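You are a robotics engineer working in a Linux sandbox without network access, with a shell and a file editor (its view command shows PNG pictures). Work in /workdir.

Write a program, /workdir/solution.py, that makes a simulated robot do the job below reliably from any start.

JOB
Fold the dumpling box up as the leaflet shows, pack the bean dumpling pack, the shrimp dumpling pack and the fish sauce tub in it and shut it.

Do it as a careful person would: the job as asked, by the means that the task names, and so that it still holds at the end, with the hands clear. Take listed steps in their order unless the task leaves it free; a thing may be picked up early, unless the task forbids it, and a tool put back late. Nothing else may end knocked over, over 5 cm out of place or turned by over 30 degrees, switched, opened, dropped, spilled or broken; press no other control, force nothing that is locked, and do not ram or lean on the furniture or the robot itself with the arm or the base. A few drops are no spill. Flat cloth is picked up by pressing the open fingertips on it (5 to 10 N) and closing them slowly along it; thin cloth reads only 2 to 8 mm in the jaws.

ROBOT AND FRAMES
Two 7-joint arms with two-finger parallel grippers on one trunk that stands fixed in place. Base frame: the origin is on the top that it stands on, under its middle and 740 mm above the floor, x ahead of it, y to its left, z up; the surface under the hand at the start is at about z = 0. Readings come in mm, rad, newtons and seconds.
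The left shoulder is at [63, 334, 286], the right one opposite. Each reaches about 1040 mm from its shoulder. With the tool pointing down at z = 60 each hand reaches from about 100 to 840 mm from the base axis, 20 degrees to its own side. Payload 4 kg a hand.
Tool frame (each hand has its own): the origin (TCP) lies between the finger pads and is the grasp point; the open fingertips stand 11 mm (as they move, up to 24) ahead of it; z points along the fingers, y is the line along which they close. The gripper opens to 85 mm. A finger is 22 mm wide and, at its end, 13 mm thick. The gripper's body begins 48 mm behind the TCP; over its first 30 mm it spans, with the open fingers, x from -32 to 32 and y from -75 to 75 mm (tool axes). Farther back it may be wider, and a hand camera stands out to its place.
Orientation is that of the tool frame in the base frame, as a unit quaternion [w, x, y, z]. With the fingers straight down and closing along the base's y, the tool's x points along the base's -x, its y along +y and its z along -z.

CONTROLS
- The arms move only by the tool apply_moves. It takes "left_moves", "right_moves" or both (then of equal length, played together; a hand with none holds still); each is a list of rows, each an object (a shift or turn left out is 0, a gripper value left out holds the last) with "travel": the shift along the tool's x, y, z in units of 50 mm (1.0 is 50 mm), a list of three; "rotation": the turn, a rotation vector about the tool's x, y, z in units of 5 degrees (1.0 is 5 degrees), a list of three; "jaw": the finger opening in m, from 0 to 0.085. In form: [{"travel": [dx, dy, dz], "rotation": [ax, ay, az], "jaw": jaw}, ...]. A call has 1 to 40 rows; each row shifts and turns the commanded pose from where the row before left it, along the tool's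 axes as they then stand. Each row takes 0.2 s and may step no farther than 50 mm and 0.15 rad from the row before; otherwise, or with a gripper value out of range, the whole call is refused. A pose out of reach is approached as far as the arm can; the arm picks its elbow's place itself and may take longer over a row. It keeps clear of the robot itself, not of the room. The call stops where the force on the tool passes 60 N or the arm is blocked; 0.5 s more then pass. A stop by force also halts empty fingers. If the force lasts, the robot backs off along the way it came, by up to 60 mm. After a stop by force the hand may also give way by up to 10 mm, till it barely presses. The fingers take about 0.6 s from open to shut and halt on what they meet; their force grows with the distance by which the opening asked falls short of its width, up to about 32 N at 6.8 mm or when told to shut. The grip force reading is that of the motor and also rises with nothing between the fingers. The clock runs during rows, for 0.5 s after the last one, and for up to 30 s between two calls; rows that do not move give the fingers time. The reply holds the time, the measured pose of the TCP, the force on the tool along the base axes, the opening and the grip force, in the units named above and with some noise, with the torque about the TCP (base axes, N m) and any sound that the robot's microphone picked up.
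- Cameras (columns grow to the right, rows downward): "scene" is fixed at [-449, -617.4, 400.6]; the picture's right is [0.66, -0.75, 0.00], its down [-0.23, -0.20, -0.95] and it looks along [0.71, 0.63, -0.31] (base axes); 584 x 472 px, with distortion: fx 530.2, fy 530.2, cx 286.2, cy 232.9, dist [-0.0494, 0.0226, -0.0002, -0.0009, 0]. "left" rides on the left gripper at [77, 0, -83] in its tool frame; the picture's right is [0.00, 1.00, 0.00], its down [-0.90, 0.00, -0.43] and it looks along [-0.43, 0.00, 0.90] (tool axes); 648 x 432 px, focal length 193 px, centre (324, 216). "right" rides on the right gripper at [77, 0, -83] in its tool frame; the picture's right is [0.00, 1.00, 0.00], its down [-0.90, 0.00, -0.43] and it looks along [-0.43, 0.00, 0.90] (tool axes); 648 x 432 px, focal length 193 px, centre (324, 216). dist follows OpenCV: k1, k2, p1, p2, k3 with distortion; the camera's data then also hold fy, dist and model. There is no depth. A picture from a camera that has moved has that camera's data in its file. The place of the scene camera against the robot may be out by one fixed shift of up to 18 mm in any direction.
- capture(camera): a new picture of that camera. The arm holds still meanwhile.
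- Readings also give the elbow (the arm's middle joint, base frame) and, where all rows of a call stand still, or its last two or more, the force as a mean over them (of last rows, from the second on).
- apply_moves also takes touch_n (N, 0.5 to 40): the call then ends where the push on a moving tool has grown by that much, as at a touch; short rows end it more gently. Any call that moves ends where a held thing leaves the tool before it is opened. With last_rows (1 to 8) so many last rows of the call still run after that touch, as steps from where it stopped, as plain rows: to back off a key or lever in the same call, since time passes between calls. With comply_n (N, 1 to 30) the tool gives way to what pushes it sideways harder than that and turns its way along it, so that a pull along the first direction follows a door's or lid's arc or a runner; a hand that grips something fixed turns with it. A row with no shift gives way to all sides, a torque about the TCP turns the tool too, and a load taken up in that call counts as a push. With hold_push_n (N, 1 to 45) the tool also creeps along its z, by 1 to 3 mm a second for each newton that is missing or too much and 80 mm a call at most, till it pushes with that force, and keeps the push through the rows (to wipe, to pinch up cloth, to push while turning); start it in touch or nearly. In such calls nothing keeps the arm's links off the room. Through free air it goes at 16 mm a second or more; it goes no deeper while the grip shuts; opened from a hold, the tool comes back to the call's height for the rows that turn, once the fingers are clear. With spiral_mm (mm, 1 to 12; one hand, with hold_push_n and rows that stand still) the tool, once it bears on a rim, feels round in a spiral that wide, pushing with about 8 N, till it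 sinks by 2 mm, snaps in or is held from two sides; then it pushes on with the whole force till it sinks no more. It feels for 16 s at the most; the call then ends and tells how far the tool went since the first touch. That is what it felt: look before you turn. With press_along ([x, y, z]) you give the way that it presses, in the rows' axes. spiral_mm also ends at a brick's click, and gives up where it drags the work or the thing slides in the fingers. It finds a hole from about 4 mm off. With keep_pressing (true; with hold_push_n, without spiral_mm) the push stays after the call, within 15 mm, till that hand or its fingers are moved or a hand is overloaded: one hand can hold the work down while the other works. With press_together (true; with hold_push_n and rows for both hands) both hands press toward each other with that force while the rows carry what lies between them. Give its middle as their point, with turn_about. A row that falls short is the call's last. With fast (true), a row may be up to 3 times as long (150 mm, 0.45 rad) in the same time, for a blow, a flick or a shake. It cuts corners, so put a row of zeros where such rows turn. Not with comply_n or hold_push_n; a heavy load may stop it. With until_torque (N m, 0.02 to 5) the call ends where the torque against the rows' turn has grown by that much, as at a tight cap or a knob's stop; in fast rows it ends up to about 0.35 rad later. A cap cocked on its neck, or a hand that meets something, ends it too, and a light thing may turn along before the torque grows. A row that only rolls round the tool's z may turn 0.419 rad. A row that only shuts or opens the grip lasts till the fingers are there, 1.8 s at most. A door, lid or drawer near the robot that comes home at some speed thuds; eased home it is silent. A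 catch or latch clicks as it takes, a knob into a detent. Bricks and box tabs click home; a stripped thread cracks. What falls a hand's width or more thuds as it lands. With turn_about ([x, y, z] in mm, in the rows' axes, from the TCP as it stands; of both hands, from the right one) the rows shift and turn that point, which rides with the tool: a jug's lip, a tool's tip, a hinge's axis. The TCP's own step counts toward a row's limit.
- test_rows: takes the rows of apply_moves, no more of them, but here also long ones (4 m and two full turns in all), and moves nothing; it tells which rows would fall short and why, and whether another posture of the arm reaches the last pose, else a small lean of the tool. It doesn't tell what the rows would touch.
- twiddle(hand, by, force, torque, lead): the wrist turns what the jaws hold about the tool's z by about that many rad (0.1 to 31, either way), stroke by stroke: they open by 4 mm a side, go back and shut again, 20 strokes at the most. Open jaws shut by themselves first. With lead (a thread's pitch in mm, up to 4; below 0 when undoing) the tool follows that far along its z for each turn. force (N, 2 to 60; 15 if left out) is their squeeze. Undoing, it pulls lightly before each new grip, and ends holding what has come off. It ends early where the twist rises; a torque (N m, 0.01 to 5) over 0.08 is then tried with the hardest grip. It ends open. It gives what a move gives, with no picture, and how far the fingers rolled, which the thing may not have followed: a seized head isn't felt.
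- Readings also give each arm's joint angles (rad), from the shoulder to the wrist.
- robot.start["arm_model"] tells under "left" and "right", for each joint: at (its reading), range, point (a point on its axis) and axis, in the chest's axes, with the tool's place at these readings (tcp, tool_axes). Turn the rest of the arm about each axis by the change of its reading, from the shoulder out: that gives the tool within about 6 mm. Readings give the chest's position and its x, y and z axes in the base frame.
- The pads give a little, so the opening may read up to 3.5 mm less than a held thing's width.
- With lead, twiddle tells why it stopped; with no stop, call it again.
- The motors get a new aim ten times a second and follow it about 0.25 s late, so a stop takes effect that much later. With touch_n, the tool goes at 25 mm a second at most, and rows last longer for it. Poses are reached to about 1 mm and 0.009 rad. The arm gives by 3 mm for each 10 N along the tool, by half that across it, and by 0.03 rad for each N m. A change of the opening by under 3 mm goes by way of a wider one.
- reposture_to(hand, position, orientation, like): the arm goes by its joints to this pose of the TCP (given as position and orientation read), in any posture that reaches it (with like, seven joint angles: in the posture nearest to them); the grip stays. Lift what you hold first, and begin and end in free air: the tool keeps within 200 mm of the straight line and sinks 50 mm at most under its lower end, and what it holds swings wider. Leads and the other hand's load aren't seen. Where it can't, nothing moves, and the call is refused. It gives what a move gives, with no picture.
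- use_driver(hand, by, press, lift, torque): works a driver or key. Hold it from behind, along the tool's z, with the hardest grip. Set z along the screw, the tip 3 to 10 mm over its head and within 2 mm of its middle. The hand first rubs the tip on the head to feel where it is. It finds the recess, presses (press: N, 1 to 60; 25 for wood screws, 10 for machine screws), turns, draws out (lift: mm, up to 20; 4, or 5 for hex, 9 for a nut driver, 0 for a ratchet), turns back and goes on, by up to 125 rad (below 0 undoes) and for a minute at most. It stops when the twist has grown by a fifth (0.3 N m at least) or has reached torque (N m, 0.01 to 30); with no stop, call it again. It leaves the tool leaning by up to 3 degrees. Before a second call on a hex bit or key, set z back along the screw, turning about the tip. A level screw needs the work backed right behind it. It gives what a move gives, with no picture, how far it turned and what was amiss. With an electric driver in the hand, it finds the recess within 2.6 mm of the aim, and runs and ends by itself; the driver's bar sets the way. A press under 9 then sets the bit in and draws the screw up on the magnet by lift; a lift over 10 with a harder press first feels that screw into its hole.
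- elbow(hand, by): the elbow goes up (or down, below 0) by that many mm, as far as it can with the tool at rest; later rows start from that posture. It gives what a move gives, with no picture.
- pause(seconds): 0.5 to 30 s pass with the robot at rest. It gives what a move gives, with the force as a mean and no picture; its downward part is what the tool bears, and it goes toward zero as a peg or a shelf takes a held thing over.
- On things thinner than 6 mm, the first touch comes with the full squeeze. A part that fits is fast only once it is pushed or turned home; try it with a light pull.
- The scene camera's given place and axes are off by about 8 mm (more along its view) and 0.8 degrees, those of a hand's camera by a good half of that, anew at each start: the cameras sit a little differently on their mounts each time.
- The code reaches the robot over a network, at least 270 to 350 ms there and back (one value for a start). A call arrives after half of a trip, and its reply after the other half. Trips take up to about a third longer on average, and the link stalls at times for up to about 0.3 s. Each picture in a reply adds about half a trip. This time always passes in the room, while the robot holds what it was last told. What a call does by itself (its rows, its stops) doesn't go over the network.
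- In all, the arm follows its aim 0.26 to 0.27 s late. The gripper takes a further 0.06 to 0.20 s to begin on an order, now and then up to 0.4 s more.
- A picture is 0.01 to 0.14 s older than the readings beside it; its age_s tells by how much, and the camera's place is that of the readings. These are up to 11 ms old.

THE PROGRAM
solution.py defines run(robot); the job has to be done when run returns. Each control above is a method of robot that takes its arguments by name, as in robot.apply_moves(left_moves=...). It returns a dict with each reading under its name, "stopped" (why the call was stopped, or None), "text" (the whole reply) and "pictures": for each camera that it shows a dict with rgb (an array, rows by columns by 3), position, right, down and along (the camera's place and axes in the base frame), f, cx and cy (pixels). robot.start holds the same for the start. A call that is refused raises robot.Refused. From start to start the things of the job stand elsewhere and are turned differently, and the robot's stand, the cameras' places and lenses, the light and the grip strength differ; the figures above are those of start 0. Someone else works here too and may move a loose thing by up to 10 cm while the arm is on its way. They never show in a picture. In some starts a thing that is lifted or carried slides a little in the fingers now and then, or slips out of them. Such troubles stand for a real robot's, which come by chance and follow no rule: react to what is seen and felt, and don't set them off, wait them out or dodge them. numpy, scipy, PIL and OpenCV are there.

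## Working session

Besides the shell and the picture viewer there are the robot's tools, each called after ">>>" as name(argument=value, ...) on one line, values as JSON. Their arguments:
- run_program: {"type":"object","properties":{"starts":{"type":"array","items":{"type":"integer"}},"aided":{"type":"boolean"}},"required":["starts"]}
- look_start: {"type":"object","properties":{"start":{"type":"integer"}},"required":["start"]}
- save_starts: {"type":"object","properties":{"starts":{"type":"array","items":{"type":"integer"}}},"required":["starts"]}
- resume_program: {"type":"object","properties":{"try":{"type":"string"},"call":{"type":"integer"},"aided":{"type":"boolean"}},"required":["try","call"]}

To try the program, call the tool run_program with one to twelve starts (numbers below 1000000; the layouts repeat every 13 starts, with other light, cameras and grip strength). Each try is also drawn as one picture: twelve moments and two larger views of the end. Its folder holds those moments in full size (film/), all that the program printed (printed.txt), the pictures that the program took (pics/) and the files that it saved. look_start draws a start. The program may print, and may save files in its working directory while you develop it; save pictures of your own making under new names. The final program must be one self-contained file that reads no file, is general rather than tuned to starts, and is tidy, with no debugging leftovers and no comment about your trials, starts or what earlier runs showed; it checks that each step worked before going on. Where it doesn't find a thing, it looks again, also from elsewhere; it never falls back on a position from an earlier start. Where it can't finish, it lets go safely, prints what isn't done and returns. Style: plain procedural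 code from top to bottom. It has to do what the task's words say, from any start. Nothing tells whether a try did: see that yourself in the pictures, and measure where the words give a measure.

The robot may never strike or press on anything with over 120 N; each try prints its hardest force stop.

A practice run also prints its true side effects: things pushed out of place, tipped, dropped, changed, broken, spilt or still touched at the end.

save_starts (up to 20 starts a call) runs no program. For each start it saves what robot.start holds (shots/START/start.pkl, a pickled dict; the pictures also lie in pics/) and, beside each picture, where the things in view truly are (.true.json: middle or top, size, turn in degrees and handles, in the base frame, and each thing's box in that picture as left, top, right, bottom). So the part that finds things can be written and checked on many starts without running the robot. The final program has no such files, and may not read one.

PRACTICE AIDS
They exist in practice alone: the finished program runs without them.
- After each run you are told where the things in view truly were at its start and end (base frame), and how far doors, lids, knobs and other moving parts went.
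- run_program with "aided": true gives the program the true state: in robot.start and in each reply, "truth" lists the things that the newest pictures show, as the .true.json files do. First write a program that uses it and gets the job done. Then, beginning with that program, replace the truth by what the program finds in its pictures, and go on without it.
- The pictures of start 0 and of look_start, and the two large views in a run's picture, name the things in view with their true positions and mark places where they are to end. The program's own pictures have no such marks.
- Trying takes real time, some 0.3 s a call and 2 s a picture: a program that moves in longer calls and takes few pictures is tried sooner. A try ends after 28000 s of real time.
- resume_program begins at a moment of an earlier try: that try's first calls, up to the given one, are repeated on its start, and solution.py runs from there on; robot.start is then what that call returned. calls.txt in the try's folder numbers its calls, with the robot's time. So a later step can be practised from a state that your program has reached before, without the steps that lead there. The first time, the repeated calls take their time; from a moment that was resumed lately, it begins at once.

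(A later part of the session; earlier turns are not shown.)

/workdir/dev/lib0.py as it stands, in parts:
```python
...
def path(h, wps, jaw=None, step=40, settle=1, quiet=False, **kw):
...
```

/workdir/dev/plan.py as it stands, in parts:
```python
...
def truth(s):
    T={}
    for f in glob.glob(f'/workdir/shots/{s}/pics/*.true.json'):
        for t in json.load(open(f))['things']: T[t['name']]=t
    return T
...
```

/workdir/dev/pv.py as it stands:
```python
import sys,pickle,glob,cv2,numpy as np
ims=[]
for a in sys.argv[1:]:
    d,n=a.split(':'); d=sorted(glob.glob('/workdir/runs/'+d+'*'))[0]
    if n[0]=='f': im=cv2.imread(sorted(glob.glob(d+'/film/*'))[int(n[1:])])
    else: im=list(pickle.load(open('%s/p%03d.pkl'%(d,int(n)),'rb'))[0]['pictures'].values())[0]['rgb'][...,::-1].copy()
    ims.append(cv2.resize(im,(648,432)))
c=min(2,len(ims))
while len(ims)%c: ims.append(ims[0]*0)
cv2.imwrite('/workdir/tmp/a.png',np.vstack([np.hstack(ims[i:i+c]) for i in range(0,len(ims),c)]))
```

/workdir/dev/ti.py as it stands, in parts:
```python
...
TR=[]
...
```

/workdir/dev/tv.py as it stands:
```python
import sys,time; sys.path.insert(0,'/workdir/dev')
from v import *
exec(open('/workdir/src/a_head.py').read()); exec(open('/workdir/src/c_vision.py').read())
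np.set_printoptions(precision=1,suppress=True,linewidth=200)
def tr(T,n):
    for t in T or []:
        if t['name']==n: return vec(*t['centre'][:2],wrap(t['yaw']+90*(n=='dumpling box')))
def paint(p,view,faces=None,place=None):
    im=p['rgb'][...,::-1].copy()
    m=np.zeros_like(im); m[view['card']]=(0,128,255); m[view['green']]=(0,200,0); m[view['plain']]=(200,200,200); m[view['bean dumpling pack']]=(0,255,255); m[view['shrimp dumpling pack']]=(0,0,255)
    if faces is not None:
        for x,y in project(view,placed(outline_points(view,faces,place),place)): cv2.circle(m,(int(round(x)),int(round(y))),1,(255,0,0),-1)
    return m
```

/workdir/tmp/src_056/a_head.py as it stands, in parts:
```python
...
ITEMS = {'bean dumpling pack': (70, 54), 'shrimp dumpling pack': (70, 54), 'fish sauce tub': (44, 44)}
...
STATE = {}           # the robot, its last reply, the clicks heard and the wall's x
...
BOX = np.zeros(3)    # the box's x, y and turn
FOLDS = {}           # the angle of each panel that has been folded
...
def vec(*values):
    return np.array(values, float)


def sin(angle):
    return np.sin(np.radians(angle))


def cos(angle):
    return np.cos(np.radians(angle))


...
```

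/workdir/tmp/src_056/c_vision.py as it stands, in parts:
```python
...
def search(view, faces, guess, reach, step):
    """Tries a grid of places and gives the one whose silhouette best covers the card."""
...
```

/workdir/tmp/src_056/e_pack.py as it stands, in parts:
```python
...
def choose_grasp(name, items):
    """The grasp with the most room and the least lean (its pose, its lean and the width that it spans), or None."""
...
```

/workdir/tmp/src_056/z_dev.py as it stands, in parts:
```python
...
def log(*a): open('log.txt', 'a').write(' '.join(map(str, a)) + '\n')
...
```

View /workdir/start0/pics/000_right.png

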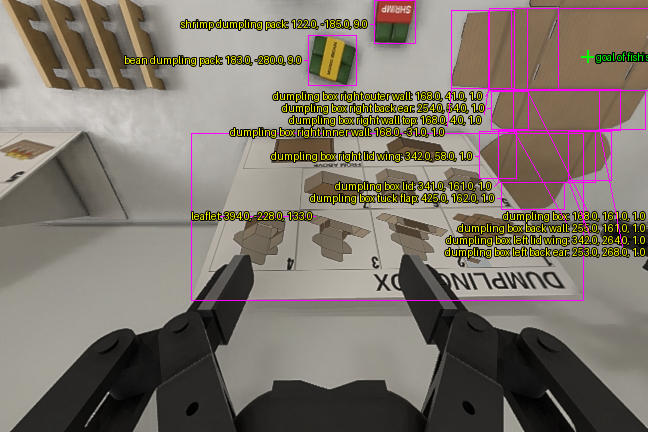

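```bash
cd /workdir && ls runs/002_start0 runs/002_start0/pics runs/003_start0/pics | head -60; cat dev/rect.py | head -30
```

```text
runs/002_start0:
a.pkl
calls.txt
film
film.png
pics
printed.txt
solution.py

runs/002_start0/pics:
000_left.json
000_left.png
000_right.json
000_right.png
000_scene.json
000_scene.png
002_right.json
002_right.png

runs/003_start0/pics:
000_left.json
000_left.png
000_right.json
000_right.png
000_scene.json
000_scene.png
002_right.json
002_right.png
004_right.json
004_right.png
007_right.json
007_right.png
009_right.json
009_right.png
012_right.json
012_right.png
015_right.json
015_right.png
018_left.json
018_left.png
021_left.json
021_left.png
023_left.json
023_left.png
026_left.json
026_left.png
028_left.json
028_left.png
029_scene.json
029_scene.png
import numpy as np, cv2, pickle
def proj(p, X):
    d = X - p['position']; z = d@p['along']
    return np.stack([p['cx']+p['f']*(d@p['right'])/z, p['cy']+p['f']*(d@p['down'])/z], -1)
def rectify(p, o, ex, ey, w, h, s=2):
    u, v = np.meshgrid(np.arange(int(w*s))/s, np.arange(int(h*s))/s)
    X = np.array(o,float)+u[...,None]*np.array(ex,float)+v[...,None]*np.array(ey,float)
    m = proj(p, X).astype(np.float32)
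    return cv2.remap(p['rgb'][...,::-1], m[...,0], m[...,1], cv2.INTER_CUBIC)
def load(f):
    r = pickle.load(open(f,'rb'))
    if isinstance(r,tuple): r=r[0]
    return list(r['pictures'].values())[0]
```

```bash
cd /workdir && python3 -c "
from PIL import Image
a=Image.open('runs/003_start0/pics/002_right.png'); b=Image.open('runs/002_start0/pics/002_right.png')
m=Image.new('RGB',(1296,1728)); m.paste(a.resize((1296,864),Image.LANCZOS),(0,0)); m.paste(b.resize((1296,864),Image.LANCZOS),(0,864)); m.save('tmp/a.png')"
```

```text
(no output)
```

View /workdir/tmp/a.png

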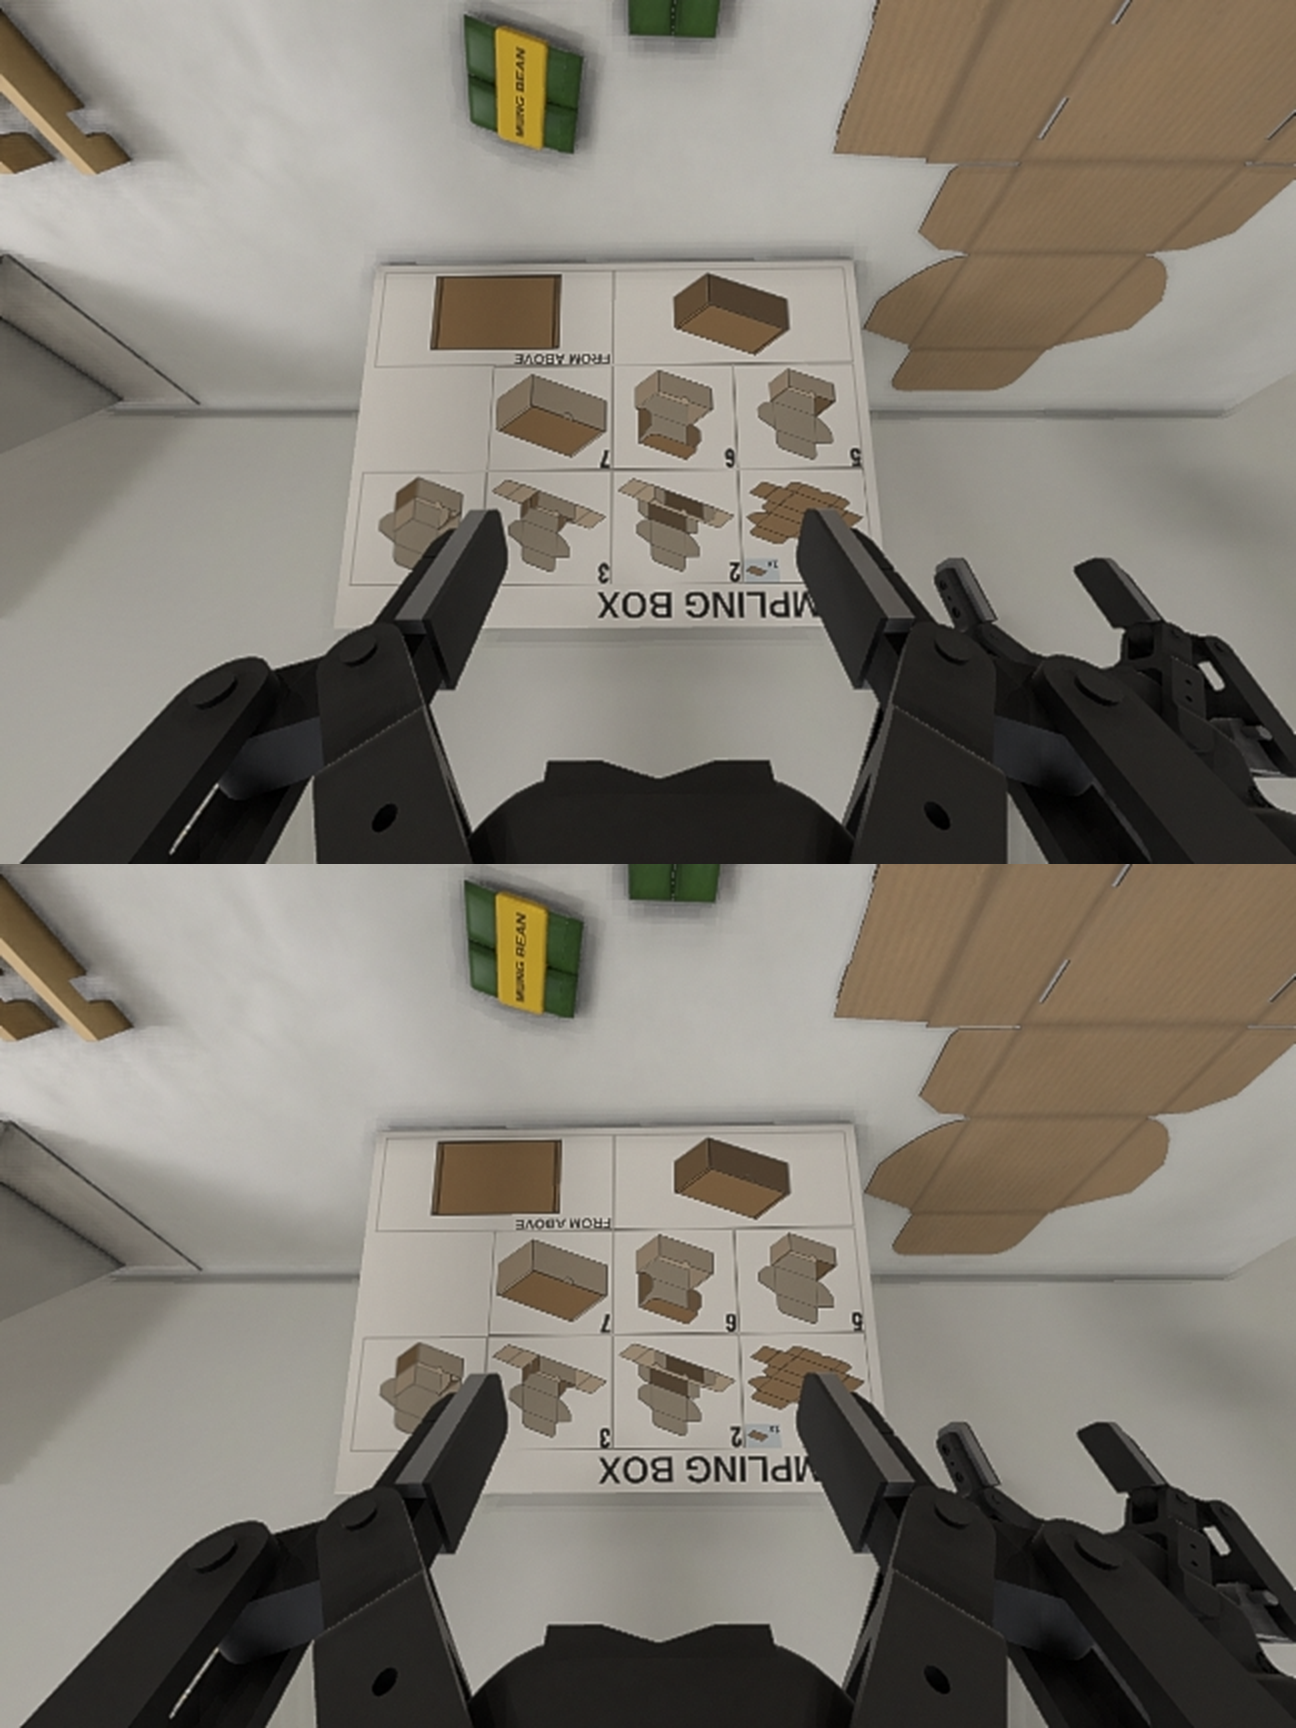

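```bash
cd /workdir && grep -n "pack_item" runs/056_start38/log.txt | cut -c1-260 | sed -n 1,75p
```

```text
239:MARK 205 pack_items
240:#206 t500 pack_items/park_right_hand fw=89 lbe=90 lfe=90 liw=90 llw=1 low=90 lwt=91 rwt=89 B[442. 345.   1.] y0 t0 | r [-113.  -883.8  335.9] e[4.1 2.2 5.9] F[ 0.2 -0.3  0. ] g40.0 
241:#207 t503 pack_items/pack_item bw=90 fw=89 lwt=91 rbe=90 rfe=90 riw=90 row=90 rwt=89 B[442. 345.   1.] y0 t0 | l [ -74.6 -175.2  228.7] e[-1.7 -0.7 -1.3] F[-0.6  0.5  0.3] g85.2 
242:#208 t512 pack_items/pack_item/find_items  B[442. 345.   1.] y0 t0 | l [-285.9 -484.1  238.4] e[-1.1  0.9 -1.6] F[ 0.3  0.6 -0.1] g85.2 
243:#209 t513 pack_items/pack_item/find_items  B[442. 345.   1.] y0 t0 
244:#210 PIC pack_items/pack_item/find_items ('bean', [156.0, -285.0, 9.0], -176.0, 0) ('shri', [110.0, -155.0, 9.0], -179.0, 0) ('fish', [203.0, -127.0, 9.0], 0.0, 0)
250:#211 t522 pack_items/pack_item/pick_up  B[442. 345.   1.] y0 t0 | l [-262.9 -627.1  121.3] e[-1.2  1.  -1. ] F[-0.1 -0.7  0.1] g85.2 
251:#212 PIC pack_items/pack_item/pick_up ('bean', [156.0, -285.0, 9.0], -176.0, 0) ('shri', [110.0, -155.0, 9.0], -179.0, 0) ('fish', [203.0, -127.0, 9.0], 0.0, 0)
256:#213 t526 pack_items/pack_item/pick_up  B[442. 345.   1.] y0 t0 | l [-278.  -627.2   68.5] e[-1.3  0.8 -0.2] F[-0.1 -0.1 -0.8] g85.2 
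257:#214 t529 pack_items/pack_item/pick_up  B[442. 345.   1.] y0 t0 | l [-288.8 -629.7   24.6] e[-2.  -0.6 -0.3] F[ 0.2 -0.3 -0.3] g85.2 
258:#215 t531 pack_items/pack_item/pick_up/grip  B[442. 345.   1.] y0 t0 | l [-288.5 -629.7   25.1] e[-0.9 -0.3  0.3] F[ 0.2 -0.   0.4] g54.5 
259:#216 t533 pack_items/pack_item/pick_up  B[442. 345.   1.] y0 t0 | l [-274.4 -627.    84.2] e[0.1 1.  0.8] F[ 0.2 -0.2 -0.5] g54.5 
260:#217 t537 pack_items/pack_item/pick_up rfe=90 row=90 rwt=89 B[442. 345.   1.] y0 t0 | l [-265.6 -436.4  128.7] e[-1.1 -1.3 -1.3] F[ 0.5  0.5 -0.2] g54.5 
261:#218 t542 pack_items/pack_item bw=90 fw=89 lwt=91 rbe=90 rfe=90 riw=90 row=90 rwt=89 B[442. 345.   1.] y0 t0 | l [ -72.1 -175.4  120. ] e[ 0.8 -0.8  0. ] F[-0.3 -0.3 -0.3] g54.5 
262:#219 t545 pack_items/pack_item/set_down bw=90 fw=89 lfe=90 liw=90 llw=1 low=90 lwt=91 riw=90 rwt=89 B[442. 345.   1.] y0 t0 | l [ -0.3   0.8 108.5] e[ 1.   0.2 -1.4] F[ 0.3  0.3 -0.6] g54.5 
263:#220 t547 pack_items/pack_item/set_down bw=90 fw=89 lbe=90 lfe=90 liw=90 low=90 lwt=91 rfe=90 riw=90 row=90 rwt=89 B[442. 345.   1.] y0 t0 | l [-1.6 -0.4 40.4] e[-0.2 -1.  -0.5] F[-0.2 -0.2 -0.5] g54.5 
264:#221 t550 pack_items/pack_item/set_down bw=90 fw=89 lbe=90 lfe=90 liw=90 low=90 lwt=91 rbe=90 rfe=90 riw=90 row=90 B[442. 345.   1.] y0 t0 | l [-0.9  0.7 26.9] e[0.4 0.1 0. ] F[-0.1  0.3 -0.2] g54.5 
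265:#222 t552 pack_items/pack_item/set_down/grip bw=90 fw=89 lbe=90 lfe=90 liw=90 low=90 lwt=91 rbe=90 rfe=90 riw=90 row=90 B[442. 345.   1.] y0 t0 | l [-0.9  0.7 26.9] e[0.2 0.1 0. ] F[ 0.1 -0.2 -0.2] g66.3 
266:#223 t554 pack_items/pack_item/set_down bw=90 fw=89 liw=90 llw=1 low=90 lwt=91 riw=90 row=90 rwt=89 B[442. 345.   1.] y0 t0 | l [ -1.6  -0.2 109.9] e[-0.2 -0.8  0. ] F[-0.2 -0.3  0.6] g66.3 
267:#224 t556 pack_items/pack_item/lies_in_box bw=90 fw=89 lfe=90 liw=90 llw=1 low=90 lwt=91 rwt=89 B[442. 345.   1.] y0 t0 | l [-24.5   1.7 169.8] e[ 0.4  1.7 -0.2] F[-0.9  0.2  1.1] g85.2 
268:#225 PIC pack_items/pack_item/lies_in_box ('bean', [442.0, 347.0, 11.0], -10.0, 0) ('shri', [110.0, -155.0, 9.0], -179.0, 0) ('fish', [203.0, -127.0, 9.0], 0.0, 0)
270:#226 t559 pack_items/pack_item bw=90 fw=89 lwt=91 rbe=90 rfe=90 riw=90 row=90 rwt=89 B[442. 345.   1.] y0 t0 | l [ -74.8 -174.2  230. ] e[-1.9  0.3  0. ] F[-0.1 -0.9  0.4] g85.2 
271:#227 t568 pack_items/pack_item/find_items  B[442. 345.   1.] y0 t0 | l [-284.8 -485.   239.3] e[ 0.   0.  -0.7] F[-0.6 -1.   0.5] g85.2 
272:#228 t569 pack_items/pack_item/find_items  B[442. 345.   1.] y0 t0 
273:#229 PIC pack_items/pack_item/find_items ('bean', [442.0, 347.0, 11.0], -10.0, 0) ('shri', [110.0, -155.0, 9.0], -179.0, 0) ('fish', [203.0, -127.0, 9.0], 0.0, 0)
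278:#230 t574 pack_items/pack_item/pick_up  B[442. 345.   1.] y0 t0 | l [-350.1 -500.7  123.8] e[-1.6 -1.1  0.4] F[-0.2 -0.4 -0. ] g85.2 
279:#231 PIC pack_items/pack_item/pick_up ('bean', [442.0, 347.0, 11.0], -10.0, 0) ('shri', [110.0, -155.0, 9.0], -179.0, 0) ('fish', [203.0, -127.0, 9.0], 0.0, 0)
283:#232 t578 pack_items/pack_item/pick_up  B[442. 345.   1.] y0 t0 | l [-343.9 -498.    69.7] e[-1.2  1.6  0.9] F[-0.1  0.2 -0.8] g85.2 
284:#233 t581 pack_items/pack_item/pick_up  B[442. 345.   1.] y0 t0 | l [-337.6 -499.3   22.8] e[-0.4  0.4 -1.3] F[-0.1 -0.7  0.1] g85.2 
285:#234 t584 pack_items/pack_item/pick_up/grip  B[442. 345.   1.] y0 t0 | l [-337.7 -499.6   23.1] e[-0.4 -0.1 -0.5] F[-0.2  0.   0.1] g53.8 
286:#235 t586 pack_items/pack_item/pick_up  B[442. 345.   1.] y0 t0 | l [-345.4 -500.4   82.5] e[-0.5 -0.9 -0.4] F[-0.1  0.2 -0.4] g53.8 
287:#236 t589 pack_items/pack_item/pick_up rfe=90 row=90 rwt=89 B[442. 345.   1.] y0 t0 | l [-264.  -436.8  131.1] e[ 0.5 -1.7  1.1] F[ 0.5  0.5 -0.2] g53.8 
288:#237 t598 pack_items/pack_item bw=90 fw=89 lfe=90 rbe=90 rfe=90 riw=90 row=90 rwt=89 B[442. 345.   1.] y0 t0 | l [ -97.5 -184.4   74.2] e[-24.5 -10.  -45.8] F[0.8 0.5 0.4] g53.8 
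289:#238 t600 pack_items/pack_item bw=90 fw=89 lwt=91 rbe=90 rfe=90 riw=90 row=90 rwt=89 B[442. 345.   1.] y0 t0 
290:#239 t603 pack_items/pack_item/set_down bw=90 fw=89 liw=90 llw=1 low=90 lwt=91 riw=90 row=90 rwt=89 B[442. 345.   1.] y0 t0 | l [ -0.7  -0.3 111.4] e[-0.3 -0.8  1.9] F[ 0.1  0.3 -0.7] g53.8 
291:#240 t605 pack_items/pack_item/set_down bw=90 fw=89 lbe=90 lfe=90 liw=90 low=90 lwt=91 riw=90 row=90 rwt=89 B[442. 345.   1.] y0 t0 | l [ 0.7  0.9 57.5] e[ 1.   0.4 -1. ] F[-0.2  0.5 -0.2] g53.8 
292:#241 t607 pack_items/pack_item/set_down bw=90 fw=89 lbe=90 lfe=90 liw=90 low=90 lwt=91 rbe=90 riw=90 row=90 rwt=89 B[442. 345.   1.] y0 t0 | l [ 0.7 -0.1 43.9] e[ 1.1 -0.6 -0.6] F[-0.3  0.1  1.2] g53.8 ['stopped in row 7 (left hand): the force on the tool 
293:#242 t610 pack_items/pack_item/set_down/grip bw=90 fw=89 lbe=90 lfe=90 liw=90 low=90 lwt=91 rbe=90 riw=90 row=90 rwt=89 B[442. 345.   1.] y0 t0 | l [ 0.7 -0.1 43.9] e[0. 0. 0.] F[0.  0.  0.3] g66.1 
294:#243 t612 pack_items/pack_item/set_down bw=90 fw=89 liw=90 llw=1 low=90 lwt=91 riw=90 row=90 rwt=89 B[442. 345.   1.] y0 t0 | l [ -0.2  -0.4 109.6] e[ 0.2 -0.9  0.1] F[-0.1  0.2  0.7] g66.1 
295:#244 t613 pack_items/pack_item/lies_in_box bw=90 fw=89 lfe=90 liw=90 llw=1 lwt=91 riw=90 rwt=89 B[442. 345.   1.] y0 t0 | l [-25.6   0.7 169.3] e[-0.7  0.7 -0.7] F[-0.5 -0.1  1. ] g84.7 
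296:#245 PIC pack_items/pack_item/lies_in_box ('bean', [442.0, 347.0, 11.0], -10.0, 0) ('shri', [446.0, 346.0, 28.0], 172.0, 0) ('fish', [203.0, -127.0, 9.0], 0.0, 0)
298:#246 t616 pack_items/pack_item bw=90 fw=89 lwt=91 rbe=90 rfe=90 riw=90 row=90 rwt=89 B[442. 345.   1.] y0 t0 | l [ -73.6 -173.1  231.6] e[-0.7  1.4  1.6] F[-0.7 -0.1 -0.2] g84.7 
299:#247 t625 pack_items/pack_item/find_items  B[442. 345.   1.] y0 t0 | l [-285.1 -485.7  238.7] e[-0.3 -0.7 -1.3] F[-0.6  0.3  1.5] g84.7 
300:#248 t627 pack_items/pack_item/find_items  B[442. 345.   1.] y0 t0 
301:#249 PIC pack_items/pack_item/find_items ('bean', [442.0, 347.0, 11.0], -10.0, 0) ('shri', [446.0, 346.0, 28.0], 172.0, 0) ('fish', [203.0, -127.0, 9.0], 0.0, 0)
305:#250 t634 pack_items/pack_item/pick_up rfe=90 B[442. 345.   1.] y0 t0 | l [-252.9 -460.9  123.9] e[-1.5  1.1 -1.2] F[ 0.2 -0.6 -0.6] g84.7 
306:#251 PIC pack_items/pack_item/pick_up ('bean', [442.0, 347.0, 11.0], -10.0, 0) ('shri', [446.0, 346.0, 28.0], 172.0, 0) ('fish', [203.0, -127.0, 9.0], 0.0, 0)
309:#252 t638 pack_items/pack_item/pick_up rfe=90 B[442. 345.   1.] y0 t0 | l [-246.7 -465.5   71.3] e[0.4 0.4 0.8] F[ 0.2  0.3 -0.8] g84.7 
310:#253 t641 pack_items/pack_item/pick_up rfe=90 B[442. 345.   1.] y0 t0 | l [-242.4 -468.8   26.1] e[0.9 1.  0.3] F[0.6 0.2 1.8] g84.7 ['stopped in row 12 (left hand): the force on the tool changed by as much as was asked; the commanded pose now l']
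311:#254 t644 pack_items/pack_item/pick_up rfe=90 B[442. 345.   1.] y0 t0 | l [-247.9 -463.9   86.1] e[-0.5 -0.3  0.4] F[-0.   0.1  0.1] g84.7 
312:#255 t646 pack_items/pack_item/pick_up rfe=90 row=90 rwt=89 B[442. 345.   1.] y0 t0 | l [-265.6 -434.9  131.8] e[-1.1  0.2  1.8] F[-0.3  0.3  0.1] g84.7 
314:#256 t655 pack_items/pack_item fw=89 rbe=90 rfe=90 riw=90 row=90 rwt=89 B[442. 345.   1.] y0 t0 | l [-148.3 -277.1  229.4] e[ -74.8 -103.    -0.6] F[-0.1 -0.9  0.3] g84.7 
315:#257 t657 pack_items/pack_item bw=90 fw=89 lwt=91 rbe=90 rfe=90 riw=90 row=90 rwt=89 B[442. 345.   1.] y0 t0 
316:#258 t660 pack_items/pack_item/lies_in_box bw=90 fw=89 lfe=90 liw=90 llw=1 lwt=91 riw=90 rwt=89 B[442. 345.   1.] y0 t0 | l [-24.4  -0.  169.1] e[ 0.6 -0.  -0.9] F[ 0.3  0.3 -0.6] g84.7 
317:#259 PIC pack_items/pack_item/lies_in_box ('bean', [442.0, 347.0, 11.0], -10.0, 0) ('shri', [446.0, 346.0, 28.0], 172.0, 0) ('fish', [154.0, -183.0, 9.0], 1.0, 0)
321:#260 t664 pack_items/pack_item/lies_in_box fw=89 lfe=90 liw=90 llw=1 lwt=91 rfe=90 riw=90 rwt=89 B[442. 345.   1.] y0 t0 | l [-37.   -1.  170.1] e[-2.  -1.   0.1] F[ 0.1 -0.1 -0.2] g84.7 
322:#261 PIC pack_items/pack_item/lies_in_box ('bean', [442.0, 347.0, 11.0], -10.0, 0) ('shri', [446.0, 346.0, 28.0], 172.0, 0) ('fish', [154.0, -183.0, 9.0], 1.0, 0)
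326:#262 t668 pack_items/pack_item bw=90 fw=89 lwt=91 rbe=90 rfe=90 riw=90 row=90 rwt=89 B[442. 345.   1.] y0 t0 | l [ -74.4 -175.6  229. ] e[-1.5 -1.1 -1. ] F[0.4 0.1 0.4] g84.7 
327:#263 t675 pack_items/pack_item/find_items  B[442. 345.   1.] y0 t0 | l [-273.6 -435.7  238.5] e[ 0.9 -0.6 -1.5] F[-0.2 -0.4  0.1] g84.7 
328:#264 PIC pack_items/pack_item/find_items ('bean', [442.0, 347.0, 11.0], -10.0, 0) ('shri', [446.0, 346.0, 28.0], 172.0, 0) ('fish', [154.0, -183.0, 9.0], 1.0, 0)
332:#265 t686 pack_items/pack_item/pick_up  B[442. 345.   1.] y0 t0 | l [-298.7 -514.4  122.7] e[-1.1  0.4 -2.4] F[-0.  -0.6 -0. ] g84.7 
333:#266 PIC pack_items/pack_item/pick_up ('bean', [442.0, 347.0, 11.0], -10.0, 0) ('shri', [446.0, 346.0, 28.0], 172.0, 0) ('fish', [154.0, -183.0, 9.0], 1.0, 0)
336:#267 t690 pack_items/pack_item/pick_up  B[442. 345.   1.] y0 t0 | l [-295.1 -519.    68.9] e[ 0.1  1.2 -1.6] F[ 0.  -0.1 -0.8] g84.7 
337:#268 t693 pack_items/pack_item/pick_up  B[442. 345.   1.] y0 t0 | l [-291.8 -526.5   25.6] e[ 0.6 -1.5 -0.2] F[ 0.  -0.4  0.1] g84.7 
338:#269 t695 pack_items/pack_item/pick_up/grip  B[442. 345.   1.] y0 t0 | l [-291.7 -526.6   25.9] e[ 0.5 -1.   0.2] F[ 0.1  0.1 -0.2] g43.7 
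339:#270 t697 pack_items/pack_item/pick_up  B[442. 345.   1.] y0 t0 | l [-295.4 -519.6   85.8] e[ 0.2 -0.   0.4] F[-0.2 -0.1 -0.1] g43.7 
340:#271 t700 pack_items/pack_item/pick_up rfe=90 row=90 rwt=89 B[442. 345.   1.] y0 t0 | l [-265.6 -435.6  128.8] e[-1.1 -0.5 -1.2] F[ 0.3  0.2 -0.4] g43.7 
342:#272 t709 pack_items/pack_item bw=90 fw=89 lfe=90 rbe=90 rfe=90 riw=90 row=90 rwt=89 B[442. 345.   1.] y0 t0 | l [-185.4 -218.8   76.9] e[-112.2  -44.9  -43.1] F[-0.3  0.7 -1.6] g43.7 
343:#273 t712 pack_items/pack_item bw=90 fw=89 lwt=91 rbe=90 rfe=90 riw=90 row=90 rwt=89 B[442. 345.   1.] y0 t0 
344:#274 t715 pack_items/pack_item/set_down bw=90 fw=89 lfe=90 liw=90 llw=1 low=90 lwt=91 riw=90 rwt=89 B[442. 345.   1.] y0 t0 | l [ -1.5   1.6 113.6] e[-0.9  1.1  2.4] F[ 0.1  0.2 -0.1] g43.7 
345:#275 t717 pack_items/pack_item/set_down bw=90 fw=89 lbe=90 lfe=90 liw=90 low=90 lwt=91 riw=90 row=90 rwt=89 B[442. 345.   1.] y0 t0 | l [-1.   1.4 78.9] e[-0.4  0.9  0.7] F[-0.5  0.5 -0.6] g43.7 
346:#276 t719 pack_items/pack_item/set_down bw=90 fw=89 lbe=90 lfe=90 liw=90 low=90 lwt=91 riw=90 row=90 rwt=89 B[442. 345.   1.] y0 t0 | l [-0.9  1.2 64.8] e[-0.3  0.7  0.6] F[ 0.2 -0.2 -0.3] g43.7 
347:#277 t721 pack_items/pack_item/set_down/grip bw=90 fw=89 lbe=90 lfe=90 liw=90 low=90 lwt=91 riw=90 row=90 rwt=89 B[442. 345.   1.] y0 t0 | l [-0.9  1.2 64.9] e[-0.2  0.4  0.4] F[-0.1  0.  -0.1] g56.2 
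348:#278 t723 pack_items/pack_item/set_down bw=90 fw=89 liw=90 llw=1 low=90 lwt=91 riw=90 row=90 rwt=89 B[442. 345.   1.] y0 t0 | l [ -1.7  -0.6 112.6] e[-1.  -1.1  1.4] F[-0.5  0.5 -0.2] g56.2 
349:#279 t725 pack_items/pack_item/lies_in_box bw=90 fw=89 lfe=90 liw=90 llw=1 low=90 lwt=91 rwt=89 B[442. 345.   1.] y0 t0 | l [-28.1   1.5 169.8] e[-3.2  1.5 -0.2] F[-0.5 -0.2  0.7] g85.2 
```

```bash
cd /workdir && sed -n 301,313p runs/056_start38/log.txt | cut -c1-260; ls runs/056_start38/film; sed -n 250,256p runs/056_start38/calls.txt | cut -c1-300; python3 dev/pv.py 056_start38:251 056_start38:264
```

```text
#249 PIC pack_items/pack_item/find_items ('bean', [442.0, 347.0, 11.0], -10.0, 0) ('shri', [446.0, 346.0, 28.0], 172.0, 0) ('fish', [203.0, -127.0, 9.0], 0.0, 0)
  >> tub 204.0 -128.0 0.25984332 1.1307492 0.89258283 0.19085719
  >> grasp (3.8999999999999986, np.float64(30.005979985837286), array([ 201.8, -125.4,   25.8,  -45. ,   -4.9,    4.9]), 7, 44)
  >> grasp (3.8999999999999986, np.float64(30.005979985837286), array([ 201.8, -125.4,   25.8,  -45. ,   -4.9,    4.9]), 7, 44)
#250 t634 pack_items/pack_item/pick_up rfe=90 B[442. 345.   1.] y0 t0 | l [-252.9 -460.9  123.9] e[-1.5  1.1 -1.2] F[ 0.2 -0.6 -0.6] g84.7 
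#251 PIC pack_items/pack_item/pick_up ('bean', [442.0, 347.0, 11.0], -10.0, 0) ('shri', [446.0, 346.0, 28.0], 172.0, 0) ('fish', [203.0, -127.0, 9.0], 0.0, 0)
  >> tub 203.60000000000002 -125.19999999999999 0.23805113 1.0303522 0.87623245 0.15688926
  >> grasp (3.8999999999999986, np.float64(30.352390147351066), array([ 201.4, -124.6,   25.8,  -45. ,   -4.9,    4.9]), 7, 44)
#252 t638 pack_items/pack_item/pick_up rfe=90 B[442. 345.   1.] y0 t0 | l [-246.7 -465.5   71.3] e[0.4 0.4 0.8] F[ 0.2  0.3 -0.8] g84.7 
#253 t641 pack_items/pack_item/pick_up rfe=90 B[442. 345.   1.] y0 t0 | l [-242.4 -468.8   26.1] e[0.9 1.  0.3] F[0.6 0.2 1.8] g84.7 ['stopped in row 12 (left hand): the force on the tool changed by as much as was asked; the commanded pose now l']
#254 t644 pack_items/pack_item/pick_up rfe=90 B[442. 345.   1.] y0 t0 | l [-247.9 -463.9   86.1] e[-0.5 -0.3  0.4] F[-0.   0.1  0.1] g84.7 
#255 t646 pack_items/pack_item/pick_up rfe=90 row=90 rwt=89 B[442. 345.   1.] y0 t0 | l [-265.6 -434.9  131.8] e[-1.1  0.2  1.8] F[-0.3  0.3  0.1] g84.7 
SPIN left -55.247951590714706 [108.   31.4  89.  111.1 -33.3  71.6 -93.3]
00_0s.png
01_43s.png
02_71s.png
03_113s.png
04_143s.png
05_203s.png
06_258s.png
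07_371s.png
08_468s.png
09_660s.png
10_775s.png
11_895s.png
250 633.6 s apply_moves
251 634.2 s capture
252 638.0 s apply_moves
253 641.2 s apply_moves
254 643.6 s apply_moves
255 645.7 s apply_moves
256 654.8 s apply_moves
```

View /workdir/tmp/a.png

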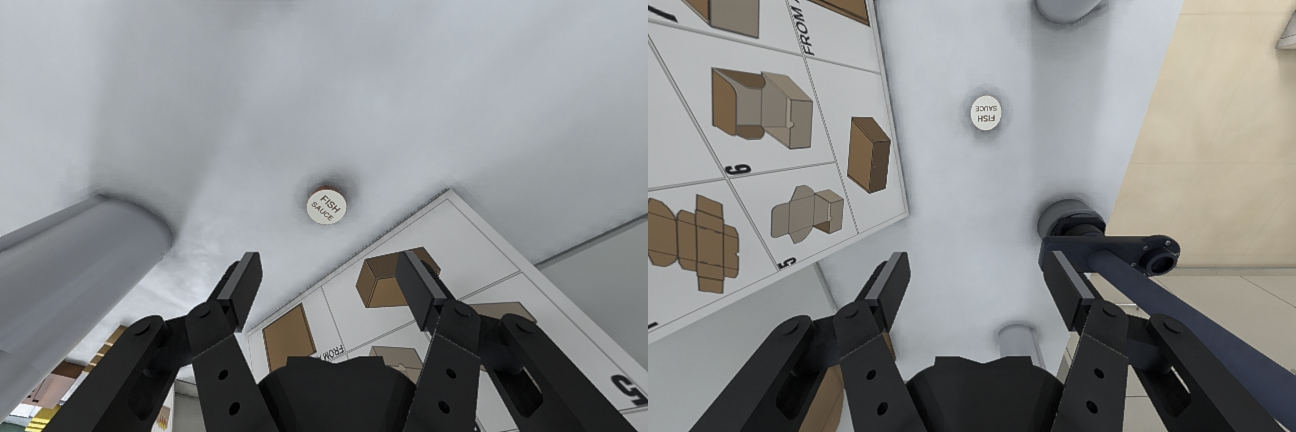

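```bash
cd /workdir && cat > dev/jumps.py <<'EOF'
import sys,glob,re,ast,numpy as np
for run in sys.argv[1:]:
  for d in sorted(glob.glob('/workdir/runs/%s_*'%run),key=lambda d:int(d.split('start')[1])):
    try: L=open(d+'/log.txt').read().split('\n')
    except: continue
    pb=None; it={}; out=[]; since=[]
    for l in L:
        m=re.search(r'B\[([^\]]*)\] y(-?\d+)',l)
        if m:
            b=np.array([float(x) for x in m.group(1).split()][:2]); w=l.split()[2]
            if pb is not None and np.linalg.norm(b-pb)>12 and not re.search('drag_blank$|raise_back_wall$|raise_front_wall$|slide_box|raise_front_wall/bear',w): out.append(('BOX',l.split()[0],w,(b-pb).round().tolist()))
            pb=b
        if 'held thing' in l: since.append('slip')
        if 'set_down' in l: since.append('set')
        if ' PIC ' in l:
            for n,c in re.findall(r"\('(\w+)', (\[[^\]]*\])",l):
                c=np.array(ast.literal_eval(c))
                if n in it and np.linalg.norm(c-it[n])>6 and c[1]<300: out.append((n,l.split()[0],it[n].tolist(),c.tolist(),set(since)))
                it[n]=c
            since=[]
    if out: print(d.split('/')[-1],*out,sep='\n    ')
EOF
python3 dev/jumps.py 051 052 053 054 055 056
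```

```text
055_start13
    ('bean', '#217', [183.0, -280.0, 9.0], [179.0, -90.0, 9.0], {'set', 'slip'})
055_start19
    ('shri', '#240', [179.0, -102.0, 9.0], [175.0, -107.0, 9.0], {'slip'})
    ('shri', '#257', [175.0, -107.0, 9.0], [183.0, -90.0, 9.0], {'set', 'slip'})
055_start20
    ('bean', '#218', [34.0, -218.0, 9.0], [214.0, 81.0, 9.0], {'set', 'slip'})
055_start25
    ('BOX', '#161', 'withdraw', [-3.0, 37.0])
    ('BOX', '#163', 'withdraw', [0.0, -34.0])
056_start29
    ('shri', '#262', [79.0, -206.0, 9.0], [314.0, 150.0, 9.0], {'set', 'slip'})
    ('fish', '#298', [189.0, -186.0, 9.0], [176.0, -105.0, 9.0], {'set', 'slip'})
056_start31
    ('fish', '#262', [162.0, -319.0, 9.0], [257.0, 87.0, 9.0], {'set', 'slip'})
056_start35
    ('fish', '#269', [102.0, -209.0, 9.0], [194.0, -95.0, 9.0], {'set', 'slip'})
056_start36
    ('fish', '#267', [236.0, -163.0, 9.0], [234.0, 94.0, 9.0], set())
056_start38
    ('fish', '#259', [203.0, -127.0, 9.0], [154.0, -183.0, 9.0], set())
```

```bash
cd /workdir && grep -h "held thing" runs/05[0-6]_*/log.txt | grep -E "pack_item|clear_blank" | sed -E 's/ [a-z]+=[-0-9]+//g' | cut -c1-230; echo; grep -h "held thing" runs/05[5-6]_*/log.txt | grep -vE "pack_item|clear_blank" | awk '{print $3}' | sort | uniq -c; echo; grep -ho "ELB\[[^]]*\]" runs/05[56]_*/log.txt | sed 's/ELB\[ *//' | sort -n | tail -5;  grep -h "ELB" runs/056_*/log.txt | awk '{print $3}' | sort | uniq -c
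```

```text
#220 t551 pack_items/pack_item B[395. 399.   1.] y0 t0 | l [ -79.  -159.   119.8] e[-3.4  0.7 -0.2] F[-0.4  0.  -0.4] g49.0 ['stopped in row 28 (left hand): the held thing left the tool; the commanded pose is now the measured one'
#263 t660 pack_items/pack_item B[445. 345.   1.] y0 t0 | l [-209.  -229.1  119.4] e[-135.9  -68.3   -0.6] F[ 0.1 -0.7  0.4] g46.7 ['heard: thud', 'stopped in row 31 (left hand): the held thing left the tool; the commanded pose is 
#213 t536 pack_items/pack_item B[446. 346.   1.] y0 t0 | l [-264.8 -437.9  101.7] e[-190.4 -262.5  -18.3] F[-0.3 -0.1  0.1] g46.2 ['heard: thud', 'stopped in row 7 (left hand): the held thing left the tool; the commanded pose is n
#235 t595 pack_items/pack_item/pick_up B[445. 344.   1.] y0 t0 | l [-273.2 -453.8   83.1] e[-0.2 -0.1 -0.2] F[-0.3 -0.2  0.2] g45.8 ['stopped in row 6 (left hand): the held thing left the tool; the commanded pose is now the measur
#253 t647 pack_items/pack_item B[445. 344.   1.] y0 t0 | l [-265.5 -435.3  108.4] e[-190.2 -260.6  -11.6] F[-0.1  0.  -0.4] g45.6 ['heard: thud', 'stopped in row 9 (left hand): the held thing left the tool; the commanded pose is n
#214 t541 pack_items/pack_item B[445. 343.   1.] y0 t0 | l [-190.6 -219.2   75. ] e[-115.1  -44.3  -45. ] F[ 0.  -0.5 -0.3] g46.3 ['stopped in row 40 (left hand): the held thing left the tool; the commanded pose is now the measure
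#258 t659 pack_items/pack_item B[445. 346.   1.] y1 t0 | l [ -80.7 -175.9   76.5] e[ -2.5  -2.6 -43.5] F[ 0.4 -0.5  0.3] g45.6 ['stopped in row 23 (left hand): the held thing left the tool; the commanded pose is now the measured o
#294 t771 pack_items/pack_item B[445. 346.   1.] y1 t0 | l [-248.3 -315.8   76.6] e[-167.1 -146.1  -43.4] F[-0.9 -0.9  0.2] g36.0 ['stopped in row 36 (left hand): the held thing left the tool; the commanded pose is now the measure
#258 t666 pack_items/pack_item B[445. 345.   1.] y0 t0 | l [-158.3 -211.1   74.7] e[-83.5 -35.5 -45.3] F[-0.5 -1.4 -0.1] g39.3 ['stopped in row 16 (left hand): the held thing left the tool; the commanded pose is now the measured o
#265 t661 pack_items/pack_item B[445. 344.   1.] y0 t0 | l [-230.9 -277.4   77.2] e[-156.2 -102.7  -42.8] F[-0.3 -0.1  0. ] g36.4 ['stopped in row 39 (left hand): the held thing left the tool; the commanded pose is now the measure
#258 t654 pack_items/pack_item B[446. 347.   1.] y0 t0 | l [-148.  -202.4   75. ] e[-72.  -28.2 -45. ] F[0.2 0.5 0. ] g36.0 ['stopped in row 38 (left hand): the held thing left the tool; the commanded pose is now the measured one'

     11 drag_blank
      3 fold_sides/fold_side/roll_inner_wall
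      1 fold_sides/fold_side/seat_tabs

380.9 -159.7  498.6]
382.5 -159.5  501.5]
382.7 -159.4  498.8]
383.1 -164.2  499.4]
387.2 -162.   491.8]
      3 crease_wings/crease_wing
      3 crease_wings/crease_wing/slide_box
      1 crease_wings/steady_box
      1 crease_wings/steady_box/grip
     14 raise_front_wall/lift_flap
      1 shut_lid
      1 shut_lid/release_box/grip
      1 shut_lid/slide_box
```

```bash
cd /workdir && cat tmp/feas.py; cat tmp/dry_pack.py; cat dev/ti.py; cat dev/pv.py
```

```text
import plan
rng=np.random.default_rng(0)
R=[]
def trace(*a): R.append(a[1])
for s in range(13):
    STATE['wall']=450 if s==2 else 500
    T=plan.truth(s); PL={n:vec(*T[n]['centre'][:2],T[n]['yaw']*('pack' in n)) for n in ITEMS}; out=[]
    for n in ITEMS:
        try: choose_grasp(n,PL); out.append('room %2.0f lean %2d w%d spin %4.0f'%(R[-1][1],R[-1][3],R[-1][4],R[-1][2][3]))
        except RuntimeError: out.append('NONE                          ')
        bad=0;N=0
        while N<12:
            a=rng.uniform(0,360); q=PL[n]+np.r_[rng.uniform(40,100)*vec(cos(a),sin(a)),0]
            r=40 if 'pack' in n else 24
            if min([np.hypot(*(q-o)[:2])-40 for m,o in PL.items() if m!=n]+[np.hypot(q[0]-60,q[1]+330)-55,np.hypot(q[0]+10,q[1])-55, T['leaflet']['centre'][0]-97-q[0]])<r: continue
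            N+=1
            try: choose_grasp(n,{**PL,n:q})
            except RuntimeError: bad+=1
        out[-1]+=' bad %d'%bad
        PL.pop(n)
    print(s,' | '.join(out))
import plan
T=plan.truth(LAY)
PL={n:vec(*T[n]['centre'][:2],T[n]['yaw']*('pack' in n)) for n in ITEMS}
def spot_items(v,m,r): return {n:p for n,p in PL.items() if n not in PACKED}
def spot_item(*a): return 1
def holds(w): return True
def trace(*a):
    if a[0]=='grasp': print('   ',a[1][1:])
BOX[:]=WALL-54,345+1.1*(500-WALL),0
AIM.update(left=vec(WALL-135,BOX[1]+60,240,270,0,0),right=backed(front_wall_pose('right'),75))
exec(open('/workdir/dev/tv.py').read())
import pickle, glob, plan
TR=[]
def trace(*a): TR.append(a)
def pic(f):
    r,folds,box,mount,w=pickle.load(open(f,'rb')); h,p=list(r['pictures'].items())[0]
    FOLDS.clear(); FOLDS.update(folds); BOX[:]=box; MOUNT[:]=mount
    return p,make_view(p,h),r.get('truth'),w
import sys,pickle,glob,cv2,numpy as np
ims=[]
for a in sys.argv[1:]:
    d,n=a.split(':'); d=sorted(glob.glob('/workdir/runs/'+d+'*'))[0]
    if n[0]=='f': im=cv2.imread(sorted(glob.glob(d+'/film/*'))[int(n[1:])])
    else: im=list(pickle.load(open('%s/p%03d.pkl'%(d,int(n)),'rb'))[0]['pictures'].values())[0]['rgb'][...,::-1].copy()
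    ims.append(cv2.resize(im,(648,432)))
c=min(2,len(ims))
while len(ims)%c: ims.append(ims[0]*0)
cv2.imwrite('/workdir/tmp/a.png',np.vstack([np.hstack(ims[i:i+c]) for i in range(0,len(ims),c)]))
```

```bash
cd /workdir && cat > tmp/t4.py <<'EOF'
import sys,glob,re,ast,numpy as np
sys.path.insert(0,'dev'); import plan
for run in ['050','051','052','053','054','055','056']:
  for d in sorted(glob.glob('/workdir/runs/%s_*'%run),key=lambda d:int(d.split('start')[1])):
    try: L=open(d+'/log.txt').read()
    except: continue
    T=plan.truth(int(d.split('start')[1])%13); out=[]
    for name in T:
        if name[:4] in('bean','shri','fish'):
            m=re.search(r"\('%s', (\[[^\]]*\])"%name[:4],L)
            if m and np.linalg.norm(np.array(ast.literal_eval(m.group(1)))-T[name]['centre'])>3: out.append((name,T[name]['centre'],m.group(1)))
    b=re.search(r'>> blank \[([^\]]*)\]',L)
    if b and np.linalg.norm(np.array(b.group(1).split(),float)[:2]-T['dumpling box']['centre'][:2])>6: out.append(('box',b.group(1),T['dumpling box']['centre']))
    if out: print(d.split('/')[-1],out)
EOF
python3 tmp/t4.py
cat > tmp/feas.py <<'EOF'
exec(open('/workdir/dev/ti.py').read())
rng=np.random.default_rng(0)
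FOLDS['front wall']=90
for s in range(13):
    STATE['wall']=450 if s==2 else 500; BOX[:]=STATE['wall']-54,345+1.1*(500-STATE['wall']),0
    T=plan.truth(s); PL={n:vec(*T[n]['centre'][:2],T[n]['yaw']*('pack' in n)) for n in ITEMS}; out=[]
    if s==3: PL['fish sauce tub']=vec(189,-186,0)
    for n in ITEMS:
        g=choose_grasp(n,PL); R=TR[-1][1]; out.append('room %2.0f lean %2d w%d spin %4.0f'%(R[1],R[3],R[4],R[2][3]) if g else 'NONE')
        bad=0;N=0;B=[]
        while N<12:
            a=rng.uniform(0,360); q=PL[n]+np.r_[rng.uniform(40,100)*vec(cos(a),sin(a)),0]
            r=40 if 'pack' in n else 24
            if min([np.hypot(*(q-o)[:2])-40 for m,o in PL.items() if m!=n]+[np.hypot(q[0]-60,q[1]+330)-55,np.hypot(q[0]+10,q[1])-55, T['leaflet']['centre'][0]-97-q[0], q[0]+60])<r: continue
            N+=1
            if not choose_grasp(n,{**PL,n:q}): bad+=1; B.append(q.round().astype(int).tolist())
        out[-1]+=' bad %d %s'%(bad,B[:2])
        PL.pop(n)
    print(s,' | '.join(out))
EOF
time python3 tmp/feas.py
```

```text
055_start16 [('fish sauce tub', [215.0, 63.0, 11.0], '[189.0, -184.0, 9.0]')]
056_start29 [('fish sauce tub', [215.0, 63.0, 11.0], '[189.0, -186.0, 9.0]')]Traceback (most recent call last):
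  File "/workdir/tmp/feas.py", line 9, in <module>
    g=choose_grasp(n,PL); R=TR[-1][1]; out.append('room %2.0f lean %2d w%d spin %4.0f'%(R[1],R[3],R[4],R[2][3]) if g else 'NONE')
      ^^^^^^^^^^^^
NameError: name 'choose_grasp' is not defined

real	0m1.312s
user	0m1.120s
sys	0m0.157s
```

```bash
cd /workdir && cat dev/tv.py; sed -i "1a exec(open('/workdir/src/e_pack.py').read())" tmp/feas.py; time python3 tmp/feas.py
```

```text
import sys,time; sys.path.insert(0,'/workdir/dev')
from v import *
exec(open('/workdir/src/a_head.py').read()); exec(open('/workdir/src/c_vision.py').read())
np.set_printoptions(precision=1,suppress=True,linewidth=200)
def tr(T,n):
    for t in T or []:
        if t['name']==n: return vec(*t['centre'][:2],wrap(t['yaw']+90*(n=='dumpling box')))
def paint(p,view,faces=None,place=None):
    im=p['rgb'][...,::-1].copy()
    m=np.zeros_like(im); m[view['card']]=(0,128,255); m[view['green']]=(0,200,0); m[view['plain']]=(200,200,200); m[view['bean dumpling pack']]=(0,255,255); m[view['shrimp dumpling pack']]=(0,0,255)
    if faces is not None:
        for x,y in project(view,placed(outline_points(view,faces,place),place)): cv2.circle(m,(int(round(x)),int(round(y))),1,(255,0,0),-1)
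    return mTraceback (most recent call last):
  File "/workdir/tmp/feas.py", line 10, in <module>
    g=choose_grasp(n,PL); R=TR[-1][1]; out.append('room %2.0f lean %2d w%d spin %4.0f'%(R[1],R[3],R[4],R[2][3]) if g else 'NONE')
  File "<string>", line 46, in choose_grasp
  File "<string>", line 36, in grasp_pose
NameError: name 'tip_at' is not defined

real	0m0.794s
user	0m0.925s
sys	0m0.075s
```

```bash
cd /workdir && sed -i "1a exec(open('/workdir/src/b_motion.py').read())" tmp/feas.py; time python3 tmp/feas.py
```

```text
0 room 25 lean  7 w54 spin  255 bad 0 [] | room 34 lean  7 w54 spin  179 bad 0 [] | room 26 lean  7 w44 spin  -15 bad 0 []
1 room 17 lean  7 w54 spin  240 bad 0 [] | room 23 lean 13 w54 spin  -60 bad 0 [] | room 32 lean  7 w44 spin    0 bad 0 []
2 room 31 lean  7 w54 spin  109 bad 0 [] | room 38 lean  7 w54 spin  203 bad 0 [] | room 24 lean  7 w44 spin  -45 bad 0 []
3 room 34 lean  7 w54 spin   36 bad 0 [] | room 15 lean 31 w54 spin  186 bad 0 [] | room 37 lean  7 w44 spin  -60 bad 0 []
4 room 30 lean  7 w54 spin  257 bad 0 [] | room 65 lean  7 w54 spin    3 bad 0 [] | room 26 lean 13 w44 spin  180 bad 0 []
5 room 26 lean  7 w54 spin  168 bad 0 [] | room 51 lean  7 w54 spin  -62 bad 0 [] | room 32 lean 13 w44 spin  165 bad 0 []
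6 room 20 lean  7 w54 spin  169 bad 1 [[168, -381, 169]] | room 37 lean  7 w54 spin   48 bad 0 [] | room 42 lean  7 w44 spin  -60 bad 0 []
7 room 26 lean  7 w54 spin  -59 bad 0 [] | room 33 lean  7 w54 spin  160 bad 0 [] | room 29 lean  7 w44 spin  -60 bad 0 []
8 room 34 lean  7 w70 spin  187 bad 0 [] | room  9 lean  7 w54 spin  -71 bad 0 [] | room 27 lean  7 w44 spin   15 bad 0 []
9 room 23 lean  7 w54 spin    9 bad 0 [] | room 56 lean  7 w54 spin   21 bad 0 [] | room 35 lean  7 w44 spin  -75 bad 0 []
10 room 25 lean  7 w54 spin  -80 bad 0 [] | room 19 lean  7 w54 spin  272 bad 0 [] | room 34 lean  7 w44 spin    0 bad 0 []
11 room 24 lean  7 w70 spin  247 bad 0 [] | room 29 lean  7 w70 spin  138 bad 0 [] | room 28 lean  7 w44 spin  -45 bad 0 []
12 room 38 lean 13 w54 spin  184 bad 0 [] | room 39 lean  7 w54 spin    1 bad 0 [] | room 31 lean  7 w44 spin  -45 bad 0 []
real	4m28.469s
user	4m28.317s
sys	0m0.088s
```

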